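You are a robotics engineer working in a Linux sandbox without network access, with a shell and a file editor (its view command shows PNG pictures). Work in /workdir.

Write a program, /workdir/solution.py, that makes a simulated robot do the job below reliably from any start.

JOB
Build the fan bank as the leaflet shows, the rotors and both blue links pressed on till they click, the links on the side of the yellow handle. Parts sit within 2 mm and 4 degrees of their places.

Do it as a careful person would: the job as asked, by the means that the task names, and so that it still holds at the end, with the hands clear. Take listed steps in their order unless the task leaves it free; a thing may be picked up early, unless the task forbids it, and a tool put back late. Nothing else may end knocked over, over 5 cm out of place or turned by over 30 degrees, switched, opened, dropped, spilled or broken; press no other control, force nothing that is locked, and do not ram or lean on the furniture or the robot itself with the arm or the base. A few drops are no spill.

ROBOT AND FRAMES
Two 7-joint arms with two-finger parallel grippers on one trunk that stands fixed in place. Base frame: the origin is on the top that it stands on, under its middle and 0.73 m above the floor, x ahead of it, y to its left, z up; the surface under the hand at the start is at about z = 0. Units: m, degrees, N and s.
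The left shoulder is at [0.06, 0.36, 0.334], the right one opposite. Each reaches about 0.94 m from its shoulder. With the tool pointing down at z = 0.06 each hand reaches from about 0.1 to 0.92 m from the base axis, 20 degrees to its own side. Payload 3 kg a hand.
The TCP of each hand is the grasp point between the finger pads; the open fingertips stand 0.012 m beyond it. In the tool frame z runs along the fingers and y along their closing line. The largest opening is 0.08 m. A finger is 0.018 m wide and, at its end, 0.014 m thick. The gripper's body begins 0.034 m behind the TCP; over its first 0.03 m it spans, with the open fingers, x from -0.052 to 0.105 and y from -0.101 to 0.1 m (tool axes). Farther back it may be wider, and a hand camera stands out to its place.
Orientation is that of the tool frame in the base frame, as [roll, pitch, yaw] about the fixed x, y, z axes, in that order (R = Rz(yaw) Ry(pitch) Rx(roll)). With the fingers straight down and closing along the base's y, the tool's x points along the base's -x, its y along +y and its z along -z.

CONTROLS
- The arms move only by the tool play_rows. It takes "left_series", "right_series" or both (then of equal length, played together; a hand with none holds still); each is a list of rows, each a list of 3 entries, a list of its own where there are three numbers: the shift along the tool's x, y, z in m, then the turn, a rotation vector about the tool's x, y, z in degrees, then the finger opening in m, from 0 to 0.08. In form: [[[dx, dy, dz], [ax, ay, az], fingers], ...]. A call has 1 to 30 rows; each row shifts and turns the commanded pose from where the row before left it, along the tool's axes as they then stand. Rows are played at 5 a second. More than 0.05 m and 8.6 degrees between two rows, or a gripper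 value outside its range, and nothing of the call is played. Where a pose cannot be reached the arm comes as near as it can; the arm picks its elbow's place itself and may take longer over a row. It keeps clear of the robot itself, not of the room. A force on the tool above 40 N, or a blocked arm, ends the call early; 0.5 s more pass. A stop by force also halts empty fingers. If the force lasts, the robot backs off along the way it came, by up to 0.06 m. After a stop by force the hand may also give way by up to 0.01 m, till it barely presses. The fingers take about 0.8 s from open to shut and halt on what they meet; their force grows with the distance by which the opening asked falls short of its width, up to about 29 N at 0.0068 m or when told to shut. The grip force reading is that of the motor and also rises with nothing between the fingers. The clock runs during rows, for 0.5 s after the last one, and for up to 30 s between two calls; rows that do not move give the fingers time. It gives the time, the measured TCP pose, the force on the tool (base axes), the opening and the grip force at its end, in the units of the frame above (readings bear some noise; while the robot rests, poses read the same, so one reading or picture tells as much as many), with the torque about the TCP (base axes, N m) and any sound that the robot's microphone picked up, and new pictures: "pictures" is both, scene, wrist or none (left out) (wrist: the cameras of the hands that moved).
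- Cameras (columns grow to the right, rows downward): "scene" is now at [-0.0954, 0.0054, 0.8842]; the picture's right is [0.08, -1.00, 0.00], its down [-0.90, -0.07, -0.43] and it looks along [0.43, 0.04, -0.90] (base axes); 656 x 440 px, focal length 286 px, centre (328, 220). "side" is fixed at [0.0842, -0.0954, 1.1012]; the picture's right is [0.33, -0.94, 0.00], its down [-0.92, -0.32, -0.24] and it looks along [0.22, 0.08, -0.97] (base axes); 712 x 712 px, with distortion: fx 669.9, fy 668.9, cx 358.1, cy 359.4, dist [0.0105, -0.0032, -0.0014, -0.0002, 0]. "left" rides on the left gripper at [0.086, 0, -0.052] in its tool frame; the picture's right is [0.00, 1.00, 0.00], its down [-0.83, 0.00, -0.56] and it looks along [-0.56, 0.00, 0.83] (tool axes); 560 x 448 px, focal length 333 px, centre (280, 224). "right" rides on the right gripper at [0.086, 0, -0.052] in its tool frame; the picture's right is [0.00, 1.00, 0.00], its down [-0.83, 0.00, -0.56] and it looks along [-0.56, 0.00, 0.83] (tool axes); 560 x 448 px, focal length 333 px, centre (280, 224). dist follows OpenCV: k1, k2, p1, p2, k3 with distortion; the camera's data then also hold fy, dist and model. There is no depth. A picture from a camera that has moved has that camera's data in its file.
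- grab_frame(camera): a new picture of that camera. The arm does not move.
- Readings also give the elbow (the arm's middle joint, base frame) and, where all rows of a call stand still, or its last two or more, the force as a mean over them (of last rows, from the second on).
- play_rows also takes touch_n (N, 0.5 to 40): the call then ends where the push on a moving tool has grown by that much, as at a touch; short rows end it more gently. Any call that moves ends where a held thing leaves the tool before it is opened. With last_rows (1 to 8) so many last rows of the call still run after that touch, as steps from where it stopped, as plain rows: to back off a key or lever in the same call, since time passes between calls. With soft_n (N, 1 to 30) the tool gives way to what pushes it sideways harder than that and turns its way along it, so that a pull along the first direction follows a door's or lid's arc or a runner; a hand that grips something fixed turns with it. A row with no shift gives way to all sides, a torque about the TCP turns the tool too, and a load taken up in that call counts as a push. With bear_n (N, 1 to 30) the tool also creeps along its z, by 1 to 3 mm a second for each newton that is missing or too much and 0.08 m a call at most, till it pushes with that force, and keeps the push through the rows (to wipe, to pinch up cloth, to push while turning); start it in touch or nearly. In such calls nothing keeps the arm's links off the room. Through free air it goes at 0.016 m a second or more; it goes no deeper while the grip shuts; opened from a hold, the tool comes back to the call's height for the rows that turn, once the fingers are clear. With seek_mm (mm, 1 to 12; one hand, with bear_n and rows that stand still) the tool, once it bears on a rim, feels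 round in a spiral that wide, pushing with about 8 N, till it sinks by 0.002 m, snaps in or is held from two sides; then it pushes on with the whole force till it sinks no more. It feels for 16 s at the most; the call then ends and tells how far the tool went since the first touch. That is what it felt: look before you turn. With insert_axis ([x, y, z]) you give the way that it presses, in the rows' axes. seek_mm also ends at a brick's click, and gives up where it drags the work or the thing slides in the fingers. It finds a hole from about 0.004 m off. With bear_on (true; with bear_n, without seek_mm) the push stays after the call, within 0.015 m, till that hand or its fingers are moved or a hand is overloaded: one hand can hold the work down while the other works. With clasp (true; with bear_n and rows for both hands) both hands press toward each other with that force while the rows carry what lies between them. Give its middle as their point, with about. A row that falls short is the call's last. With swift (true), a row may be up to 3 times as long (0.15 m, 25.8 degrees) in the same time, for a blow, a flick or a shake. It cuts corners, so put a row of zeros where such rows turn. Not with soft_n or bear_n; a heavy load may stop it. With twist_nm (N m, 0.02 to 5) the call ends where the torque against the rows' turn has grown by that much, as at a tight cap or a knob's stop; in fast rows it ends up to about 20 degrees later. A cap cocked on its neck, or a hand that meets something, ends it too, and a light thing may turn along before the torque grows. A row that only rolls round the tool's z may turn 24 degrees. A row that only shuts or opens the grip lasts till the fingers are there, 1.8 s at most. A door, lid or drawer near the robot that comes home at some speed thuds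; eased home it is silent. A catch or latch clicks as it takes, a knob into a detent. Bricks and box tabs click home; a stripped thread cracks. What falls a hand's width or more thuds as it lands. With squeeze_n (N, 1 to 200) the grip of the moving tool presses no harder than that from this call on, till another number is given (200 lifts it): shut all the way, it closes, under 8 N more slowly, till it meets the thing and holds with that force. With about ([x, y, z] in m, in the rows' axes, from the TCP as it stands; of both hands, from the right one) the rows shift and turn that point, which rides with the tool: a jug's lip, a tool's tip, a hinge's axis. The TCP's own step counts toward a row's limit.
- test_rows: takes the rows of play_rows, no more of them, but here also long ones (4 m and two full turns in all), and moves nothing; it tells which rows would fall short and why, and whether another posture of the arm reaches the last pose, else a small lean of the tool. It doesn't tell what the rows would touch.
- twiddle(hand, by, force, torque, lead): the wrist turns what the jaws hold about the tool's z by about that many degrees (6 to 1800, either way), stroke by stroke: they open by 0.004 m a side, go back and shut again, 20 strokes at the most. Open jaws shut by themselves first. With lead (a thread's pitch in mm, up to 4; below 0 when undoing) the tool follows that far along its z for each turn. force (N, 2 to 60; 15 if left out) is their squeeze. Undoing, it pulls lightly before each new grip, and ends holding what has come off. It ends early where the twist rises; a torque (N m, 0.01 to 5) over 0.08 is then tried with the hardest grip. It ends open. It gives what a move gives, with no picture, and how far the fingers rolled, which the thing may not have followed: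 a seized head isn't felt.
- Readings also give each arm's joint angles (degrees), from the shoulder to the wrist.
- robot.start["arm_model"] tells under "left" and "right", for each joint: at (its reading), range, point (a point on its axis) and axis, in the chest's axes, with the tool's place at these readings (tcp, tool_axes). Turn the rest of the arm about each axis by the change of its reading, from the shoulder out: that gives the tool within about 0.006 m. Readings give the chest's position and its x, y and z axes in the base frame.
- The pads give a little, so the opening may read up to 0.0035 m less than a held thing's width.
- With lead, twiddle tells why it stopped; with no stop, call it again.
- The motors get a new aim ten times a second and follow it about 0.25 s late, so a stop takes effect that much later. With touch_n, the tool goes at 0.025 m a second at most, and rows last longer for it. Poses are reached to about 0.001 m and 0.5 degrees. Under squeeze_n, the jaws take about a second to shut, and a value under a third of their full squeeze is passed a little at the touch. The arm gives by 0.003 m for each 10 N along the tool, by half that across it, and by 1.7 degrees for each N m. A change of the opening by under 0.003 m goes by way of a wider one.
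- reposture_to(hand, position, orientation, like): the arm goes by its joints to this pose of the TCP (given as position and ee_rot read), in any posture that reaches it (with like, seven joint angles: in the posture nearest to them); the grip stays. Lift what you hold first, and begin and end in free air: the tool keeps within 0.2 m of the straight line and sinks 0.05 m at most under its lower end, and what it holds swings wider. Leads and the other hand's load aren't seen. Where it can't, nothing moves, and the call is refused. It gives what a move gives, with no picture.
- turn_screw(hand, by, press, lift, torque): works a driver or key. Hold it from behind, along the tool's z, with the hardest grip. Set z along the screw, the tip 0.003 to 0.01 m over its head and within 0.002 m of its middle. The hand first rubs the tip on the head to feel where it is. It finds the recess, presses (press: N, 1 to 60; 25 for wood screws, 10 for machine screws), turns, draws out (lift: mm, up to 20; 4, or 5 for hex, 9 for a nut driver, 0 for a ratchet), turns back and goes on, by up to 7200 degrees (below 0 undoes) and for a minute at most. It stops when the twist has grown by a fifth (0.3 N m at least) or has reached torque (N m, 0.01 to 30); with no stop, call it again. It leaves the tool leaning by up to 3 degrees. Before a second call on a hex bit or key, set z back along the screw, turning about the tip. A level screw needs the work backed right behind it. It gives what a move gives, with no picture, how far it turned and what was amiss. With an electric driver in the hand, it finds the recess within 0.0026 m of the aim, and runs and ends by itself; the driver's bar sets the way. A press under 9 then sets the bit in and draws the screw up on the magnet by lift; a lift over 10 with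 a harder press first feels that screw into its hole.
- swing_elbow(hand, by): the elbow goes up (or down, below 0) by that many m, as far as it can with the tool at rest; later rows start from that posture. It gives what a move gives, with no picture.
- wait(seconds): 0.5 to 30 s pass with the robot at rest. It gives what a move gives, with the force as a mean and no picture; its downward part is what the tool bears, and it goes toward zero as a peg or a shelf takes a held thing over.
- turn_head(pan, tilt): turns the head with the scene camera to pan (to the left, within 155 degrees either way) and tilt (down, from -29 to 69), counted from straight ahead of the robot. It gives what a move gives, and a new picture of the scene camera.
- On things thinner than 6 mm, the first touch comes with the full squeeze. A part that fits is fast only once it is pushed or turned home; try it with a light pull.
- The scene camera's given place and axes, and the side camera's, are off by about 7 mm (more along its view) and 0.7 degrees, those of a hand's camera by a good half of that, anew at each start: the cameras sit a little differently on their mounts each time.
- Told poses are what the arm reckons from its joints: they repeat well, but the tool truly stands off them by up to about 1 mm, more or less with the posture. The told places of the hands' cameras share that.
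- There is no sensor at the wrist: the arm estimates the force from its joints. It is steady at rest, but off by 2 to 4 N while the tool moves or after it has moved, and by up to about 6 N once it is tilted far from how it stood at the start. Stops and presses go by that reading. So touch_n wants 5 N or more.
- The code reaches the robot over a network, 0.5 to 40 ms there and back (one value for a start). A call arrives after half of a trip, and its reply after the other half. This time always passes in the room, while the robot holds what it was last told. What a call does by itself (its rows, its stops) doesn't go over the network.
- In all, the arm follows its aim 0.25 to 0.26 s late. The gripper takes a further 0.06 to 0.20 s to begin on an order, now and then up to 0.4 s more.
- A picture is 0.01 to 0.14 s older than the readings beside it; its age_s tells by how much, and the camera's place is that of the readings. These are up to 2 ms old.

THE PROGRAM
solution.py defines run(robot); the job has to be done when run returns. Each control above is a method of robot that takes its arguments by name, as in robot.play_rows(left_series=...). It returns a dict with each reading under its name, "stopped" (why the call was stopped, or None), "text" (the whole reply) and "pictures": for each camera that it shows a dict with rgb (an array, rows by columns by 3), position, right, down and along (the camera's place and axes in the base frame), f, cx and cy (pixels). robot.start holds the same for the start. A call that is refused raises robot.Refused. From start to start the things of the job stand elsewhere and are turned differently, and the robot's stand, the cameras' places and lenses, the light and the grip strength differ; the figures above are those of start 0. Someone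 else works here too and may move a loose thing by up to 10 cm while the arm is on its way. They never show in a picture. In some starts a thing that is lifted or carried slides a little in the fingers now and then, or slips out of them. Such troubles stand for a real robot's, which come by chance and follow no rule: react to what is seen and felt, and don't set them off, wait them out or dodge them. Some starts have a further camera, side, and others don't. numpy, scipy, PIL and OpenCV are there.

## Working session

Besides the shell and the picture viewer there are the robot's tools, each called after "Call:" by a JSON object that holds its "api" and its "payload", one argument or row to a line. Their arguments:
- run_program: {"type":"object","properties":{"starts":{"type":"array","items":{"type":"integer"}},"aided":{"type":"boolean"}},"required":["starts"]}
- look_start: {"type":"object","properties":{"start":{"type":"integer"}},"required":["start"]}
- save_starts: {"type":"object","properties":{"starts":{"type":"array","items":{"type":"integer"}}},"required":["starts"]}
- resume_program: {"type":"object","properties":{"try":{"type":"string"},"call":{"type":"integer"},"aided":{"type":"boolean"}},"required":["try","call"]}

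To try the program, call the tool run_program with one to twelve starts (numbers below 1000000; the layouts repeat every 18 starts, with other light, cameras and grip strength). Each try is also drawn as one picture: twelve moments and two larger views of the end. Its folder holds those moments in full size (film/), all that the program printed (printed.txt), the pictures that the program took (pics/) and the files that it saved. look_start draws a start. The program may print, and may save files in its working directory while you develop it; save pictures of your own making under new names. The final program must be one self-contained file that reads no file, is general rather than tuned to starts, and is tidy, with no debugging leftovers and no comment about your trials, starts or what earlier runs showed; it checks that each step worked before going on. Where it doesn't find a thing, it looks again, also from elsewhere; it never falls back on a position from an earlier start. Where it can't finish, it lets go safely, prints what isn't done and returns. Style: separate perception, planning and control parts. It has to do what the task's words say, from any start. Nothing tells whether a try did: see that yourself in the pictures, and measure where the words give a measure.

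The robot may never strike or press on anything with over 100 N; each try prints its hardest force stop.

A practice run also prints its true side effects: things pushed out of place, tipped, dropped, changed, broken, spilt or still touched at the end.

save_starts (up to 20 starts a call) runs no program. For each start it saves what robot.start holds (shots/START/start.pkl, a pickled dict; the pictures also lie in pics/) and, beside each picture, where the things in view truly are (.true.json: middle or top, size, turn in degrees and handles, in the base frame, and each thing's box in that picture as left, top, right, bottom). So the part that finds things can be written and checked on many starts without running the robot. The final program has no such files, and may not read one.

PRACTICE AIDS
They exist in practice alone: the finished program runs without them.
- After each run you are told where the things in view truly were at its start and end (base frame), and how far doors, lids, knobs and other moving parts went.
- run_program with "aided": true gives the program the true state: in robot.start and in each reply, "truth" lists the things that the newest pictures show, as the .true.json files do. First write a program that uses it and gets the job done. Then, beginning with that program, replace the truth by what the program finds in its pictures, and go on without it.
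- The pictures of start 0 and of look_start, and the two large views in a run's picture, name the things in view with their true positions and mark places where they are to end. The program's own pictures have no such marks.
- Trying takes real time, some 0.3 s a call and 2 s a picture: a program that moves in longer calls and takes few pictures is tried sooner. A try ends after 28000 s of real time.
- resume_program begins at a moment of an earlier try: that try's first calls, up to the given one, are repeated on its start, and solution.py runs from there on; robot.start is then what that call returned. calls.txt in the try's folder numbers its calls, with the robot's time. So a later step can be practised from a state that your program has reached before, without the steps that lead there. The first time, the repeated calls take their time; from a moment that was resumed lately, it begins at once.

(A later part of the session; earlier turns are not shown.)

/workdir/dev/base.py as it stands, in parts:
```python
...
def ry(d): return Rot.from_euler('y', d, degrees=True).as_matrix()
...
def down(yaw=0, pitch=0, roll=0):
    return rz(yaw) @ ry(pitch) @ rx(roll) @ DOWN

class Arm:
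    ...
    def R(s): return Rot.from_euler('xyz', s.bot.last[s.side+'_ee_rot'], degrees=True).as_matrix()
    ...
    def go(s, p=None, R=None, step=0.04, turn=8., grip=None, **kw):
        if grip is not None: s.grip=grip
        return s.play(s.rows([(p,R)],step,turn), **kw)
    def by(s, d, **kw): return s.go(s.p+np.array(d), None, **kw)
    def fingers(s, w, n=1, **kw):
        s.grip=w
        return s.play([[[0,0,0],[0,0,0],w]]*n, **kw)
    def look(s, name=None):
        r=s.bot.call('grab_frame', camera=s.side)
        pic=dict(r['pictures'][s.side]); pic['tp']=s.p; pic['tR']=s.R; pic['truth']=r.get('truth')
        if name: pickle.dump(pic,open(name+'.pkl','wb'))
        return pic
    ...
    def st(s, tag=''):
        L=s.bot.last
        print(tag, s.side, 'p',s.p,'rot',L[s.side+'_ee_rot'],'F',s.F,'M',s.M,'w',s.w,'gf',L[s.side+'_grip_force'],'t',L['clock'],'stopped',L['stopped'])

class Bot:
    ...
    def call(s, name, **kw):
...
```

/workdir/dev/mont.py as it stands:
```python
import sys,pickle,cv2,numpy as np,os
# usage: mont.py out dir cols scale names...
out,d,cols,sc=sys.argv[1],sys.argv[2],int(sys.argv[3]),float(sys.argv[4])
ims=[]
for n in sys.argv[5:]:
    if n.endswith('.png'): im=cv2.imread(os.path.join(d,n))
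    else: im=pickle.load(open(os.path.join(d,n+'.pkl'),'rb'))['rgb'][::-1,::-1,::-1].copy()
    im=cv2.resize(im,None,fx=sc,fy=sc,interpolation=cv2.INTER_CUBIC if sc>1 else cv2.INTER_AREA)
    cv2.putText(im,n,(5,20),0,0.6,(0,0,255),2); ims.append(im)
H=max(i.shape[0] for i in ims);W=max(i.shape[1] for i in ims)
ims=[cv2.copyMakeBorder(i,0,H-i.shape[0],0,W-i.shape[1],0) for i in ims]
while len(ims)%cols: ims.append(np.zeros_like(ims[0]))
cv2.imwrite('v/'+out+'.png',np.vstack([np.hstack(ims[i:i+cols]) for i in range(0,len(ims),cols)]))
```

```bash
cd /workdir && grep -v -E '^(left_|right_[a-z]|chest|head|clock)' runs/005_start0/printed.txt | grep -v 'joints allow a turn[^|]*$' | grep -v 'taken$' | sed -e "s/('pink rotor', \[0.28, -0.[23][46], 0.024\], -90.0, 0), //g" -e "s/('blue link'.*//" | cut -c1-420; python dev/mont.py a runs/005_start0 4 0.7 a0 a2 a3 a5 b0 b2 b3 b5 c0 c2 c3 c5
```

```text
at filter left p [ 0.3975 -0.0156  0.0406] rot [180.0, 0.0, -180.0] F [-1.5  1.7  0.2] M [-0.06 -0.19 -0.02] w 0.066 gf 0.2 t 5.6 stopped None
gripped left p [ 0.3975 -0.0152  0.0407] rot [180.0, -0.1, -180.0] F [ 0.   1.  -0.5] M [ 0.02 -0.05 -0.04] w 0.0495 gf 28.7 t 6.9 stopped None
lifted left p [ 0.3977 -0.0146  0.0899] rot [180.0, -0.1, -180.0] F [ 0.2 -0.1 -2.4] M [ 0.28  0.   -0.22] w 0.0495 gf 29.3 t 8.2 stopped None
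filter up [('dust filter', [0.446, -0.015, 0.081], -90.0, 0), ('fan housing', [0.192, 0.234, 0.023], 23.0, 11), ('fan housing', [0.351, 0.384, 0.027], -101.0, 0), ('fan housing', [0.383, 0.248, 0.027], -20.0, 0), ('pink rotor', [0.405, -0.35, 0.024], -90.0, 0), 
filter over [('dust filter', [0.295, -0.015, 0.05], -90.0, 0), ('fan housing', [0.192, 0.234, 0.023], 23.0, 11), ('fan housing', [0.351, 0.384, 0.027], -101.0, 0), ('fan housing', [0.383, 0.248, 0.027], -20.0, 0), ('pink rotor', [0.405, -0.35, 0.024], -90.0, 0), 
[16 play_rows] left joints allow a turn about the tool's z of: [320.0, -100.0] | stopped in row 1 (left hand): the force on the tool changed by as much as was asked; the commanded pose now lies on the row's line, as far along as the tool got
filter down left p [ 0.2459 -0.0158  0.0365] rot [180.0, -0.1, -180.0] F [-1.6  0.5 -0.3] M [-0.2  -0.2  -0.09] w 0.0495 gf 28.6 t 12.0 stopped stopped in row 1 (left hand): the force on the tool changed by as much as was asked; the commanded pose now lies on the row's line, as far along as the tool got
filter placed [('dust filter', [0.294, -0.016, 0.028], -90.0, 0), ('fan housing', [0.192, 0.234, 0.023], 23.0, 11), ('fan housing', [0.351, 0.384, 0.027], -101.0, 0), ('fan housing', [0.383, 0.248, 0.027], -20.0, 0), ('pink rotor', [0.405, -0.35, 0.024], -90.0, 0), 
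at housing left p [0.3819 0.2472 0.0308] rot [179.8, 0.1, 159.5] F [-1.8  0.6  1.4] M [-0.04 -0.2  -0.25] w 0.0365 gf 0.0 t 19.4 stopped None
gripped left p [0.3819 0.2471 0.0308] rot [179.9, 0.2, 159.5] F [-2.8  0.6  3.2] M [-0.24 -0.15 -0.27] w 0.0231 gf 29.5 t 20.7 stopped None
lifted left p [0.382  0.2469 0.091 ] rot [179.8, 0.1, 159.5] F [-0.2  1.  -3.4] M [-0.02 -0.1  -0.29] w 0.0231 gf 29.5 t 21.8 stopped None
housing up [('dust filter', [0.294, -0.016, 0.028], -90.0, 0), ('fan housing', [0.192, 0.234, 0.023], 23.0, 11), ('fan housing', [0.351, 0.384, 0.027], -101.0, 0), ('fan housing', [0.383, 0.247, 0.087], -20.0, 0), ('pink rotor', [0.405, -0.35, 0.024], -90.0, 0), 
housing over [('dust filter', [0.294, -0.016, 0.028], -90.0, 0), ('fan housing', [0.192, 0.234, 0.023], 23.0, 11), ('fan housing', [0.351, 0.384, 0.027], -101.0, 0), ('fan housing', [0.3, -0.015, 0.055], 0.0, 0), ('pink rotor', [0.405, -0.35, 0.024], -90.0, 0), 
[36 play_rows] left joints allow a turn about the tool's z of: [310.0, -110.0] | stopped in row 1 (left hand): the force on the tool changed by as much as was asked; the commanded pose now lies on the row's line, as far along as the tool got
housing down left p [ 0.2998 -0.0153  0.0389] rot [-179.9, -0.1, 180.0] F [-0.9  1.8  0.6] M [-0.24 -0.09 -0.07] w 0.0231 gf 29.4 t 26.4 stopped stopped in row 1 (left hand): the force on the tool changed by as much as was asked; the commanded pose now lies on the row's line, as far along as the tool got
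housing placed [('dust filter', [0.294, -0.016, 0.028], -90.0, 0), ('fan housing', [0.192, 0.234, 0.023], 23.0, 11), ('fan housing', [0.351, 0.384, 0.027], -101.0, 0), ('fan housing', [0.3, -0.016, 0.035], 0.0, 0), ('pink rotor', [0.405, -0.35, 0.024], -90.0, 0), 
at rotor right p [ 0.4047 -0.35    0.0388] rot [-180.0, 0.0, -180.0] F [-0.1 -0.1  1.6] M [-0.02 -0.04 -0.01] w 0.0451 gf 0.1 t 35.9 stopped None
gripped right p [ 0.4047 -0.35    0.0388] rot [-180.0, 0.0, -180.0] F [-0.1  0.1  1.6] M [-0.03 -0.04  0.01] w 0.0306 gf 29.1 t 37.0 stopped None
lifted right p [ 0.4043 -0.3502  0.0992] rot [-180.0, 0.0, -179.9] F [-0.5 -0.2 -1.3] M [ 0.02 -0.03  0.07] w 0.0306 gf 28.8 t 38.1 stopped None
rotor up [('dust filter', [0.294, -0.016, 0.028], -90.0, 0), ('fan housing', [0.192, 0.234, 0.023], 23.0, 11), ('fan housing', [0.351, 0.384, 0.027], -101.0, 0), ('fan housing', [0.3, -0.016, 0.035], 0.0, 0), ('pink rotor', [0.405, -0.35, 0.085], -90.0, 0), 
rotor over [('dust filter', [0.294, -0.016, 0.028], -90.0, 0), ('fan housing', [0.192, 0.234, 0.023], 23.0, 11), ('fan housing', [0.351, 0.384, 0.027], -101.0, 0), ('fan housing', [0.3, -0.016, 0.035], 0.0, 0), ('pink rotor', [0.301, -0.015, 0.062], -90.0, 0), 
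[57 play_rows] right joints allow a turn about the tool's z of: [110.0, -310.0] | heard: snap | stopped in row 1 (right hand): the force on the tool changed by as much as was asked; the commanded pose now lies on the row's line, as far along as the tool got
rotor down 6 right p [ 0.2993 -0.0154  0.0509] rot [-180.0, 0.0, -180.0] F [-0.7 -0.4  0.5] M [-0.02 -0.06  0.04] w 0.0306 gf 28.7 t 43.2 stopped stopped in row 1 (right hand): the force on the tool changed by as much as was asked; the commanded pose now lies on the row's line, as far along as the tool got
heard: snap
stopped in row 1 (right hand): the force on the tool changed by as much as was asked; the commanded pose now lies on the row's line, as far along as the tool got
[58 play_rows] right joints allow a turn about the tool's z of: [110.0, -310.0] | stopped in row 1 (right hand): the force on the tool changed by as much as was asked; the commanded pose now lies on the row's line, as far along as the tool got
rotor down 10 right p [ 0.2993 -0.0155  0.0509] rot [-180.0, 0.0, -180.0] F [-0.7 -0.6 -1.1] M [ 0.11 -0.08  0.01] w 0.0306 gf 28.2 t 44.1 stopped stopped in row 1 (right hand): the force on the tool changed by as much as was asked; the commanded pose now lies on the row's line, as far along as the tool got
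stopped in row 1 (right hand): the force on the tool changed by as much as was asked; the commanded pose now lies on the row's line, as far along as the tool got
[59 play_rows] right joints allow a turn about the tool's z of: [110.0, -310.0] | stopped in row 1 (right hand): the force on the tool changed by as much as was asked; the commanded pose now lies on the row's line, as far along as the tool got
rotor down 15 right p [ 0.2996 -0.0152  0.0508] rot [-180.0, 0.0, -180.0] F [-0.5 -0.8 -0.6] M [ 0.09 -0.17 -0.07] w 0.0306 gf 28.8 t 45.2 stopped stopped in row 1 (right hand): the force on the tool changed by as much as was asked; the commanded pose now lies on the row's line, as far along as the tool got
stopped in row 1 (right hand): the force on the tool changed by as much as was asked; the commanded pose now lies on the row's line, as far along as the tool got
[60 play_rows] right joints allow a turn about the tool's z of: [110.0, -310.0] | stopped in row 1 (right hand): the force on the tool changed by as much as was asked; the commanded pose now lies on the row's line, as far along as the tool got
rotor down 20 right p [ 0.2997 -0.0152  0.0507] rot [-180.0, 0.0, -180.0] F [ 0.1 -0.7 -0.2] M [ 0.05 -0.08  0.  ] w 0.0306 gf 28.6 t 46.3 stopped stopped in row 1 (right hand): the force on the tool changed by as much as was asked; the commanded pose now lies on the row's line, as far along as the tool got
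stopped in row 1 (right hand): the force on the tool changed by as much as was asked; the commanded pose now lies on the row's line, as far along as the tool got
rotor down 30 right p [ 0.3    -0.0152  0.0506] rot [179.9, 0.1, -179.9] F [-1.6 -2.9 18.8] M [-0.07  0.07 -0.05] w 0.0306 gf 29.2 t 47.1 stopped None
rotor placed [('dust filter', [0.294, -0.016, 0.028], -90.0, 0), ('fan housing', [0.192, 0.234, 0.023], 23.0, 11), ('fan housing', [0.351, 0.384, 0.027], -101.0, 0), ('fan housing', [0.3, -0.016, 0.035], 0.0, 0), ('pink rotor', [0.3, -0.016, 0.036], -90.0, 0), 
```

View /workdir/v/a.png

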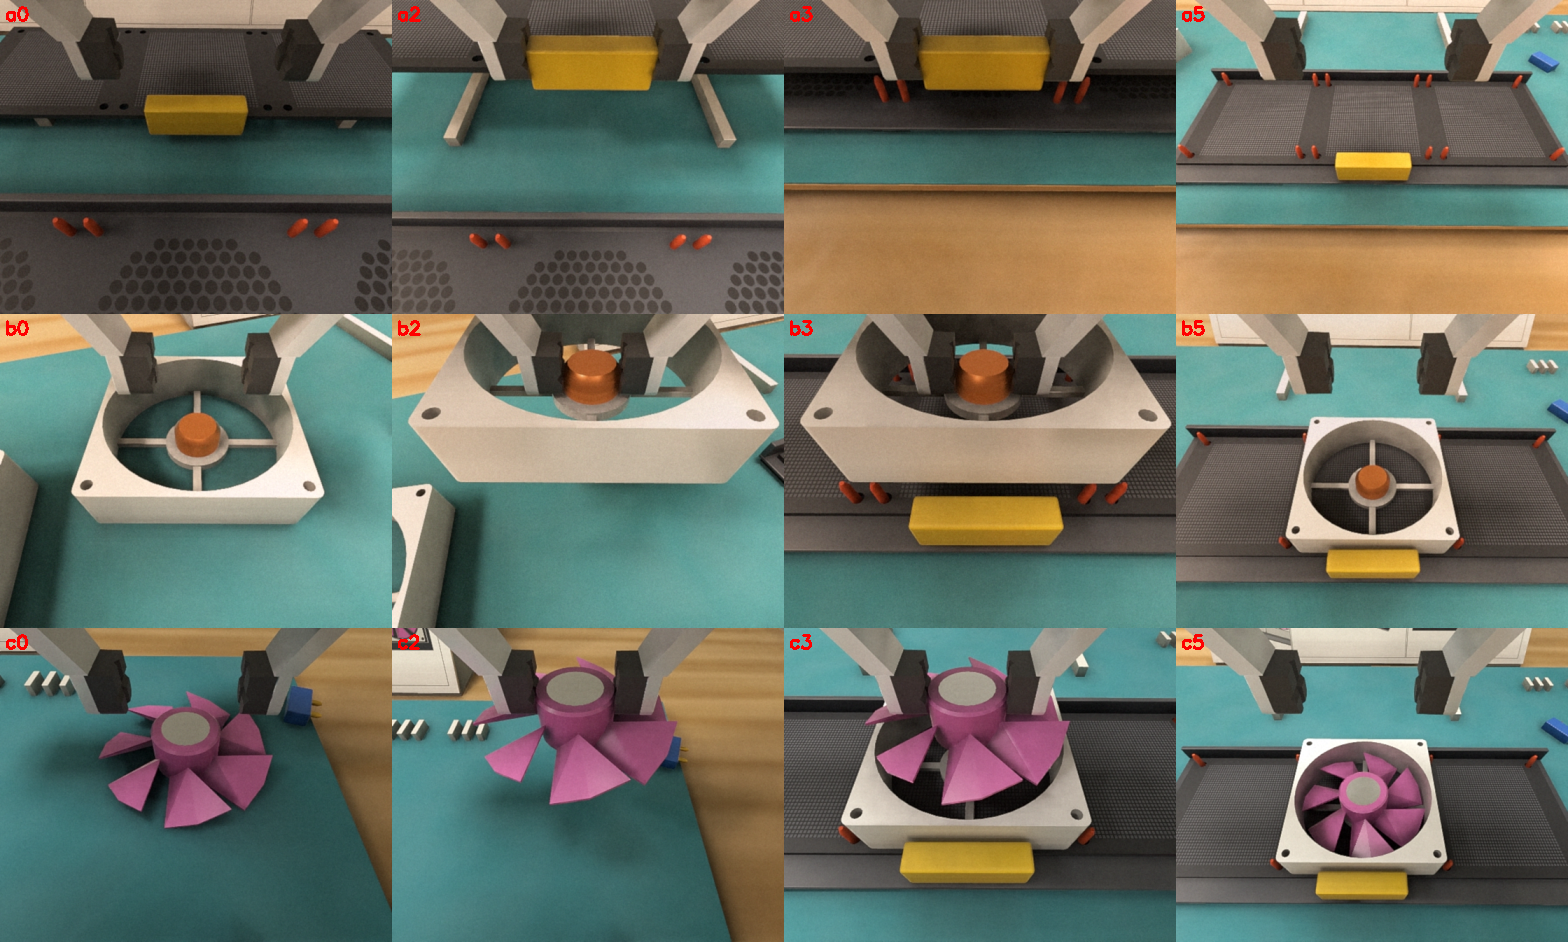

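```bash
cd /workdir
python dev/t_dim.py; python dev/t_dim3.py | tail -1; tail -5 runs/005_start0/calls.txt
```

```text
[-4.74  3.09  4.28] rpy [-0.02 -0.12 -0.3 ]
med 0.177 [382.74 247.19  39.1 ] rpy [  0.1   -0.03 -20.53] {'w': 92.71, 'rc': 3.12, 'bore': 43.77, 'hp': 82.88, 'hr': 2.11, 'sr': 9.72, 'sz0': -25.26, 'sz1': -10.1, 'sz2': -7.33, 'sr2': 7.67, 'dr': 14.0, 'dz': -21.0}
med 0.283 [451.89 -15.77  26.21] rpy [-0.06  0.07 -0.08] {'x0': -47.78, 'x1': 48.19, 'L': 288.33, 'hr': 2.47, 'hx0': -60.01, 'hx1': -48.32, 'hl': 49.83, 'hz0': -2.22, 'hz1': 14.59}
med 0.243 [ 391.42 -205.86   18.93] rpy [  90.48   -0.27 -148.95] {'a': 25.72, 'b': 8.08, 'h': 12.76, 'pp': 11.6, 'r0': 1.31, 'r1': 1.45, 'z1': 4.21, 'r2': 0.51, 'z2': 7.03}
med 0.24 [ 464.79 -235.16   14.  ] rpy [0.   0.   0.01] {'l': 15.89, 't': 4.17, 'p': 11.04, 'q': 50.28, 'h': 8.37}
62 47.1 s grab_frame
63 48.6 s play_rows
64 49.5 s play_rows
65 49.5 s grab_frame
66 49.5 s grab_frame
```

```bash
cd /workdir && cat > dev/e5.py <<'EOF'
def run(robot):
    b=Bot(robot,True); L,R=b.L,b.R
    def settle(arm,p,Rm,n=2):
        for i in range(n): arm.go(p,Rm)
    def snap(tag,what='link'):
        r=b.call('grab_frame',camera='side')
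        print(tag,[(t['name'],t['centre'],t['yaw'],t['tilt']) for t in r['truth'] if what in t['name']])
    R.go([0.40,-0.3,0.2],down())
    C=np.array([0.29973,-0.01575,0.019])
    H=np.array([0.351,0.3835,0.039]); hy=-11
    gh=np.array([0,0,-0.008])
    L.go(H+[0,0,0.06],down(hy),grip=0.036); settle(L,H+[0,0,0.025],down(hy))
    L.go(H+gh,down(hy),touch_n=6); L.fingers(0.0,2); L.by([0,0,0.06],step=0.02)
    T=C+[0,-0.094,0.028]
    settle(L,T+gh+[0,0,0.04],down()); settle(L,T+gh+[0,0,0.015],down())
    L.go(T+gh+[0,0,-0.002],down(),touch_n=6); L.st('housing down')
    L.fingers(0.036,2); L.by([0,0,0.08]); snap('housing placed','hous')
    L.go([0.42,0.35,0.3],down())
    # vertical pick of the lying link
    top=np.array([-0.515,0.857,0]); P=np.array([0.39142,-0.20586,0.014])+0.0065*top
    Rm=down(121)
    R.go(P+[0,0,0.07],down(60),grip=0.04); settle(R,P+[0,0,0.035],Rm); R.look('a0')
    R.go(P+[0,0,0.0135],Rm,step=0.01); R.st('at link'); R.fingers(0,2); R.st('gripped')
    R.by([0,0,0.03],step=0.01); R.look('a1'); snap('up')
    S=np.array([0.345,-0.30,0.014])
    R.go(S+[0,0,0.07],down(60)); settle(R,S+[0,0,0.03],down())
    R.go(S+[0,0,0.012],down(),touch_n=6); R.st('laid'); R.fingers(0.04,2); R.by([0,0,0.05],step=0.02); R.look('a2'); snap('laid')
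    # tilted pick
    G=S+np.array([0.003+0.0021,0,0.0008+0.0148]); Rm=down(0,45)
    settle(R,G+[0,0,0.03],Rm); R.look('a3'); print(R.q)
    R.go(G,Rm,touch_n=6); R.st('at link'); R.fingers(0,2); R.st('gripped'); R.look('a4')
    R.by([0,0,0.04],step=0.01); R.look('a5'); snap('up')
    O=S+[-0.0065,0,0.0045]           # middle of the pin face
    d=ry(-77)@(G-O); R2=down(0,-32)
    K=np.array([0.46479,-0.23516-0.025,0.023])
    R.go(K+d+[-0.03,0,0.06],down(0,0)); settle(R,K+d+[0,0,0.02],R2); R.look('a6'); print(R.q); snap('over rack')
    R.go(K+d+[0,0,-0.001],R2,touch_n=6); R.st('on rack'); print(K+d); R.look('a7'); snap('on rack')
    R.fingers(0.034,3); snap('released'); R.look('a8'); R.by([-0.01,0,0.04],step=0.01); snap('left')
    # vertical pick
    G=K+[0,0,0.0145]
    settle(R,G+[0,0,0.03],down()); R.look('a9')
    R.go(G,down(),touch_n=6); R.fingers(0,2); R.st('gripped')
    R.by([0,0,0.06],step=0.015); R.look('b0'); snap('up')
    T=C+[-0.04125,-0.047,0.028]
    settle(R,T+[0,0,0.0145+0.03],down(60)); settle(R,T+[0,0,0.0145+0.03],down()); settle(R,T+[0,0,0.0145+0.012],down()); R.look('b1'); print(R.q); snap('over')
    for f in (6,10,15,20,30):
        r=R.go(T+[0,0,0.0145-0.008],down(),touch_n=f); R.st('link down %d'%f)
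        if 'heard' in r['text']: break
    R.look('b2'); snap('in')
    R.fingers(0.034,2); R.by([0,0,0.06]); snap('placed'); R.look('b3')
EOF
cat dev/kin.py dev/base.py dev/e5.py > solution.py
```

```text
(no output)
```

Call:
{"api": "resume_program", "payload": {
  "try": "005_start0",
  "call": 64,
  "aided": true
}}

```text
start 0: the program ran to its end; ended at 125 s after 78 calls; force stops 0; side effects: none; picture: runs/006_start0/film.png
truly, at the start (base frame, m): dust filter middle [0.446, -0.015, 0.032], turned -90.0 degrees; fan housing middle [0.192, 0.234, 0.023], turned 23.0 degrees; fan housing middle [0.351, 0.384, 0.027], turned -101.0 degrees; fan housing middle [0.383, 0.248, 0.027], turned -21.0 degrees; pink rotor middle [0.28, -0.24, 0.024], turned -90.0 degrees; pink rotor middle [0.28, -0.36, 0.024], turned -90.0 degrees; pink rotor middle [0.405, -0.35, 0.024], turned -90.0 degrees; blue link middle [0.442, -0.42, 0.019], turned 162.0 degrees; blue link middle [0.39, -0.203, 0.019], turned -150.0 degrees; fan leaflet middle [0.63, -0.015, 0.133], turned -90.0 degrees; teal work board middle [0.36, -0.015, 0.012], turned -90.0 degrees; fan carrier middle [0.296, -0.015, 0.024], turned -90.0 degrees
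truly, at the end (base frame, m): dust filter middle [0.294, -0.016, 0.028], turned -90.0 degrees; fan housing middle [0.192, 0.234, 0.023], turned 23.0 degrees; fan housing middle [0.351, 0.384, 0.027], turned -101.0 degrees; fan housing middle [0.3, -0.016, 0.035], turned 0.0 degrees; pink rotor middle [0.28, -0.24, 0.024], turned -90.0 degrees; pink rotor middle [0.28, -0.36, 0.024], turned -90.0 degrees; pink rotor middle [0.3, -0.016, 0.036], turned -90.0 degrees; blue link middle [0.442, -0.42, 0.019], turned 162.0 degrees; blue link middle [0.259, -0.062, 0.05], turned 90.0 degrees; fan carrier middle [0.296, -0.015, 0.024], turned -90.0 degrees; teal work board middle [0.36, -0.015, 0.012], turned -90.0 degrees; fan leaflet middle [0.63, -0.015, 0.133], turned -90.0 degrees
 [('blue link', [0.442, -0.42, 0.019], 162.0, 90), ('blue link', [0.464, -0.26, 0.025], 89.0, 0)]
[56 play_rows] right joints allow a turn about the tool's z of: [150.0, -210.0]
[57 play_rows] right joints allow a turn about the tool's z of: [150.0, -210.0]
[58 grab_frame] taken
[59 play_rows] right joints allow a turn about the tool's z of: [150.0, -200.0]
[60 play_rows] right joints allow a turn about the tool's z of: [150.0, -200.0]
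gripped right p [ 0.4644 -0.2608  0.0377] rot [179.8, -0.3, -180.0] F [-0.7 -0.3  0.4] M [-0.04 -0.04 -0.06] w 0.0253 gf 28.8 t 111.3 stopped None
[61 play_rows] right joints allow a turn about the tool's z of: [150.0, -220.0]
[62 grab_frame] taken
[63 grab_frame] taken
up [('blue link', [0.442, -0.42, 0.019], 162.0, 90), ('blue link', [0.464, -0.26, 0.086], 90.0, 0)]
[64 play_rows] right joints allow a turn about the tool's z of: [170.0, -200.0]
[65 play_rows] right joints allow a turn about the tool's z of: [170.0, -200.0]
[66 play_rows] right joints allow a turn about the tool's z of: [110.0, -260.0]
[67 play_rows] right joints allow a turn about the tool's z of: [110.0, -260.0]
[68 play_rows] right joints allow a turn about the tool's z of: [110.0, -260.0]
[69 play_rows] right joints allow a turn about the tool's z of: [110.0, -260.0]
[70 grab_frame] taken
[-69.5, -9.1, 133.0, 161.7, 28.5, 13.9, 35.6]
[71 grab_frame] taken
over [('blue link', [0.442, -0.42, 0.019], 162.0, 90), ('blue link', [0.259, -0.063, 0.062], 90.0, 1)]
[72 play_rows] right joints allow a turn about the tool's z of: [110.0, -250.0] | heard: snap | stopped in row 1 (right hand): the force on the tool changed by as much as was asked; the commanded pose now lies on the row's line, as far along as the tool got
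link down 6 right p [ 0.2588 -0.062   0.062 ] rot [-180.0, 0.3, 179.8] F [-0.6 -1.4  1.2] M [ 0.07  0.02 -0.08] w 0.0253 gf 29.0 t 122.8 stopped stopped in row 1 (right hand): the force on the tool changed by as much as was asked; the commanded pose now lies on the row's line, as far along as the tool got
[73 grab_frame] taken
[74 grab_frame] taken
in [('blue link', [0.442, -0.42, 0.019], 162.0, 90), ('blue link', [0.259, -0.062, 0.05], 90.0, 1)]
[75 play_rows] right joints allow a turn about the tool's z of: [110.0, -250.0]
[76 play_rows] right joints allow a turn about the tool's z of: [50.0, -310.0]
[77 grab_frame] taken
placed [('blue link', [0.442, -0.42, 0.019], 162.0, 90), ('blue link', [0.259, -0.062, 0.05], 90.0, 0)]
[78 grab_frame] taken
```

```bash
cd /workdir && grep -v -E '^(left_|right_[a-z]|chest|head|clock)' runs/006_start0/printed.txt | grep -v 'joints allow a turn[^|]*$' | grep -v 'taken$' | sed -e "s/('blue link', \[0.442, -0.42, 0.019\], 162.0, 90), //g" | cut -c1-260; python dev/mont.py a runs/006_start0 4 0.7 a0 a1 a2 a3 a4 a6 a7 a8 a9 b0 b1 b3
```

```text
housing down left p [ 0.2997 -0.1101  0.0371] rot [179.9, 0.0, 179.6] F [-1.   1.7  1.1] M [-0.15 -0.21 -0.07] w 0.0 gf 22.7 t 66.7 stopped None
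housing placed [('fan housing', [0.192, 0.234, 0.023], 23.0, 11), ('fan housing', [0.351, 0.384, 0.027], -101.0, 0), ('fan housing', [0.3, -0.016, 0.035], 0.0, 0)]
at link right p [ 0.3881 -0.2012  0.0274] rot [-179.8, 0.1, -59.1] F [-0.2 -0.4  0.8] M [-0.01 -0.08 -0.04] w 0.0396 gf 0.1 t 78.3 stopped None
gripped right p [ 0.388  -0.2012  0.0273] rot [-179.8, 0.1, -59.1] F [-0.2 -0.4  0.5] M [-0.02 -0.09 -0.05] w 0.0253 gf 29.0 t 79.4 stopped None
up [('blue link', [0.389, -0.204, 0.049], -149.0, 90)]
[29 play_rows] right joints allow a turn about the tool's z of: [170.0, -160.0] | stopped in row 1 (right hand): the force on the tool changed by as much as was asked; the commanded pose now lies on the row's line, as far along as the tool got
laid right p [ 0.3449 -0.2997  0.027 ] rot [180.0, -0.4, 179.8] F [0.  0.7 2.3] M [-0.12 -0.01  0.  ] w 0.0253 gf 28.7 t 88.0 stopped stopped in row 1 (right hand): the force on the tool changed by as much as was asked; the commanded pose now lies on the row's
laid [('blue link', [0.342, -0.3, 0.019], 89.0, 90)]
[-113.5, -33.3, 126.8, 141.0, 32.2, 72.2, -18.5]
at link right p [ 0.3505 -0.2996  0.0293] rot [179.5, -44.9, -179.7] F [-1.6 -1.  -1.3] M [-0.08  0.19 -0.17] w 0.0403 gf 0.1 t 94.6 stopped None
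gripped right p [ 0.3504 -0.2996  0.0292] rot [179.5, -44.9, -179.7] F [-1.4 -0.8 -1.3] M [-0.11  0.21 -0.17] w 0.0253 gf 29.5 t 95.7 stopped None
up [('blue link', [0.342, -0.299, 0.059], 90.0, 90)]
[-91.2, -37.2, 124.4, 146.1, 151.2, 15.7, -104.7]
over rack [('blue link', [0.465, -0.26, 0.046], 90.0, 13)]
[48 play_rows] right joints allow a turn about the tool's z of: [240.0, -60.0] | stopped in row 1 (right hand): the force on the tool changed by as much as was asked; the commanded pose now lies on the row's line, as far along as the tool got
on rack right p [ 0.4567 -0.2599  0.0365] rot [-179.9, 31.6, 179.7] F [-0.3  0.4  3. ] M [ 0.01 -0.1   0.01] w 0.0251 gf 29.0 t 103.0 stopped stopped in row 1 (right hand): the force on the tool changed by as much as was asked; the commanded pose now lies on t
[ 0.45658392 -0.26016     0.03679965]
on rack [('blue link', [0.465, -0.26, 0.026], 89.0, 14)]
released [('blue link', [0.464, -0.26, 0.025], 89.0, 0)]
left [('blue link', [0.464, -0.26, 0.025], 89.0, 0)]
gripped right p [ 0.4644 -0.2608  0.0377] rot [179.8, -0.3, -180.0] F [-0.7 -0.3  0.4] M [-0.04 -0.04 -0.06] w 0.0253 gf 28.8 t 111.3 stopped None
up [('blue link', [0.464, -0.26, 0.086], 90.0, 0)]
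[-69.5, -9.1, 133.0, 161.7, 28.5, 13.9, 35.6]
over [('blue link', [0.259, -0.063, 0.062], 90.0, 1)]
[72 play_rows] right joints allow a turn about the tool's z of: [110.0, -250.0] | heard: snap | stopped in row 1 (right hand): the force on the tool changed by as much as was asked; the commanded pose now lies on the row's line, as far along as the tool got
link down 6 right p [ 0.2588 -0.062   0.062 ] rot [-180.0, 0.3, 179.8] F [-0.6 -1.4  1.2] M [ 0.07  0.02 -0.08] w 0.0253 gf 29.0 t 122.8 stopped stopped in row 1 (right hand): the force on the tool changed by as much as was asked; the commanded pose now lies o
in [('blue link', [0.259, -0.062, 0.05], 90.0, 1)]
placed [('blue link', [0.259, -0.062, 0.05], 90.0, 0)]
```

View /workdir/v/a.png

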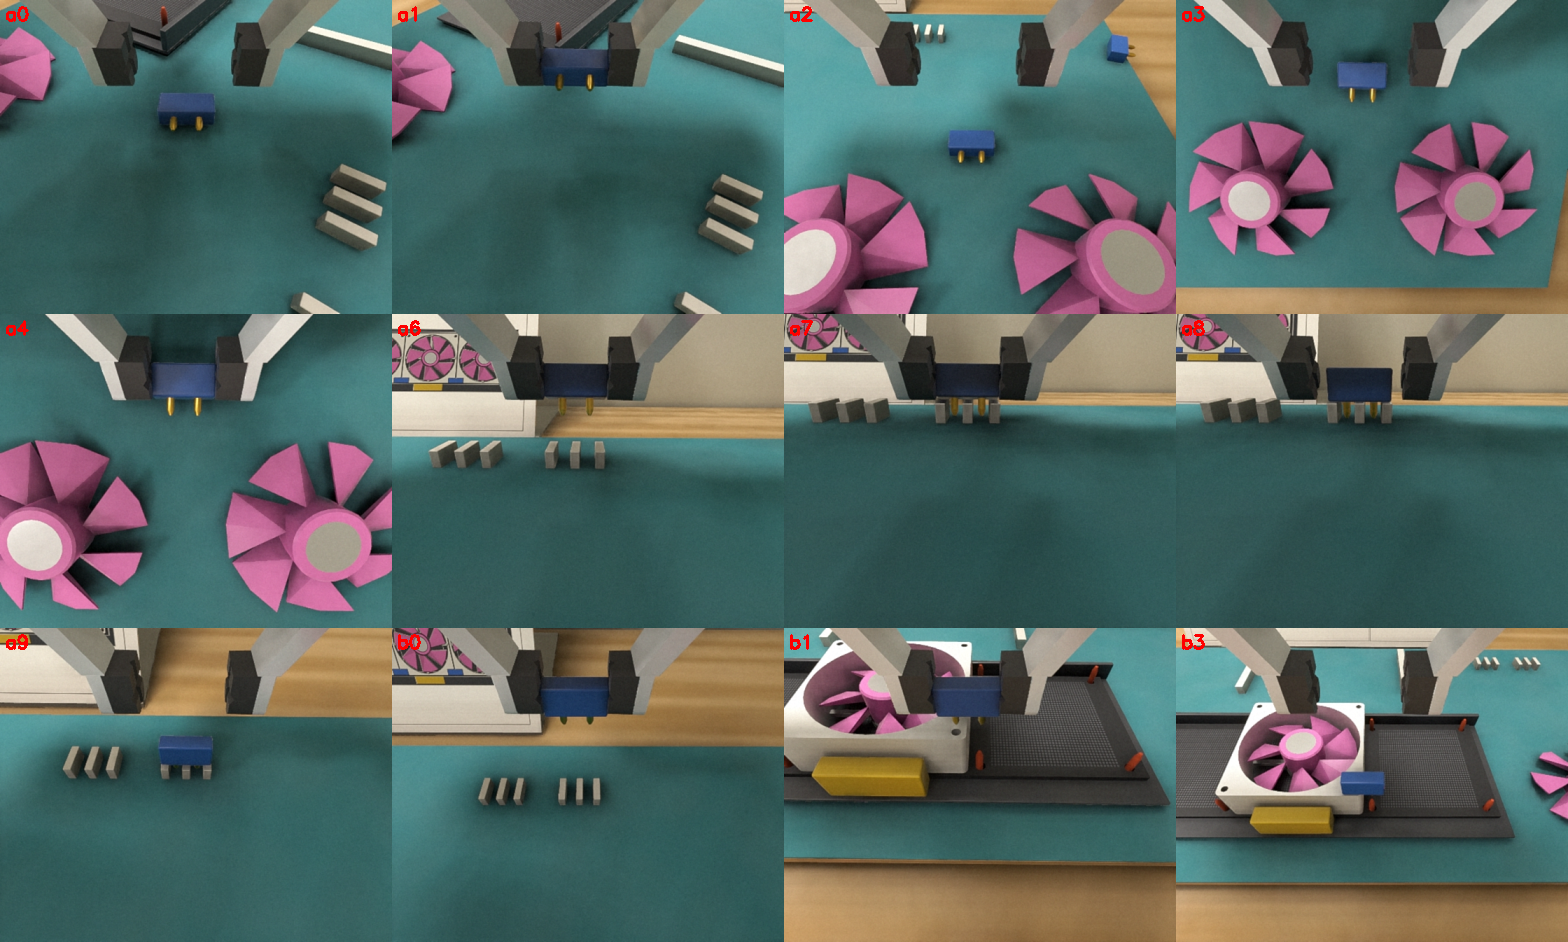

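```bash
cd /workdir && head -20 runs/006_start0/printed.txt | cut -c1-300; sed -n 60,85p runs/006_start0/calls.txt; ls runs/006_start0 runs/006_start0/film
```

```text
[1 play_rows] right joints allow a turn about the tool's z of: [150.0, -260.0]
[2 play_rows] left joints allow a turn about the tool's z of: [110.0, -110.0]
[3 play_rows] left hand out of reach, approached as far as the arm can: row 1 (row 1: joint 4 at its end (1 is at the shoulder); short by 0.009 m and 0.0 degrees) | left joints allow a turn about the tool's z of: [70.0, -120.0]
[4 play_rows] left hand out of reach, approached as far as the arm can: row 1 (row 1: joint 4 at its end (1 is at the shoulder); short by 0.007 m and 0.0 degrees) | left joints allow a turn about the tool's z of: [20.0, -120.0]
[5 play_rows] left hand out of reach, approached as far as the arm can: row 1 (row 1: joint 4 at its end (1 is at the shoulder); short by 0.039 m and 0.0 degrees) | left joints allow a turn about the tool's z of: [20.0, -120.0]
[6 play_rows] left joints allow a turn about the tool's z of: [20.0, -120.0]
[7 play_rows] left joints allow a turn about the tool's z of: [50.0, -110.0]
[8 play_rows] left joints allow a turn about the tool's z of: [310.0, -90.0]
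[9 play_rows] left joints allow a turn about the tool's z of: [310.0, -90.0]
[10 play_rows] left joints allow a turn about the tool's z of: [310.0, -90.0]
[11 play_rows] left joints allow a turn about the tool's z of: [310.0, -90.0]
[12 play_rows] left joints allow a turn about the tool's z of: [310.0, -90.0]
housing down left p [ 0.2997 -0.1101  0.0371] rot [179.9, 0.0, 179.6] F [-1.   1.7  1.1] M [-0.15 -0.21 -0.07] w 0.0 gf 22.7 t 66.7 stopped None
[13 play_rows] left joints allow a turn about the tool's z of: [310.0, -90.0]
[14 play_rows] left joints allow a turn about the tool's z of: [310.0, -90.0]
[15 grab_frame] taken
housing placed [('fan housing', [0.192, 0.234, 0.023], 23.0, 11), ('fan housing', [0.351, 0.384, 0.027], -101.0, 0), ('fan housing', [0.3, -0.016, 0.035], 0.0, 0)]
[16 play_rows] left joints allow a turn about the tool's z of: [260.0, -170.0]
[17 play_rows] right joints allow a turn about the tool's z of: [150.0, -180.0]
[18 play_rows] right joints allow a turn about the tool's z of: [260.0, -160.0]
60 46.3 s play_rows
61 47.1 s play_rows
62 47.1 s grab_frame
63 48.6 s play_rows
64 49.5 s play_rows
65 51.6 s play_rows
66 53.4 s play_rows
67 54.3 s play_rows
68 55.0 s play_rows
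69 56.1 s play_rows
70 57.5 s play_rows
71 58.8 s play_rows
72 62.6 s play_rows
73 64.1 s play_rows
74 64.8 s play_rows
75 65.5 s play_rows
76 66.7 s play_rows
77 68.0 s play_rows
78 69.1 s play_rows
79 69.1 s grab_frame
80 72.2 s play_rows
81 74.3 s play_rows
82 76.5 s play_rows
83 77.2 s play_rows
84 77.2 s grab_frame
85 78.3 s play_rows
runs/006_start0:
a0.pkl
a1.pkl
a2.pkl
a3.pkl
a4.pkl
a5.pkl
a6.pkl
a7.pkl
a8.pkl
a9.pkl
b0.pkl
b1.pkl
b2.pkl
b3.pkl
calls.txt
film
film.png
pics
printed.txt
solution.py

runs/006_start0/film:
00_0s.png
01_12s.png
02_24s.png
03_37s.png
04_49s.png
05_63s.png
06_68s.png
07_79s.png
08_92s.png
09_104s.png
10_117s.png
11_125s.png
```

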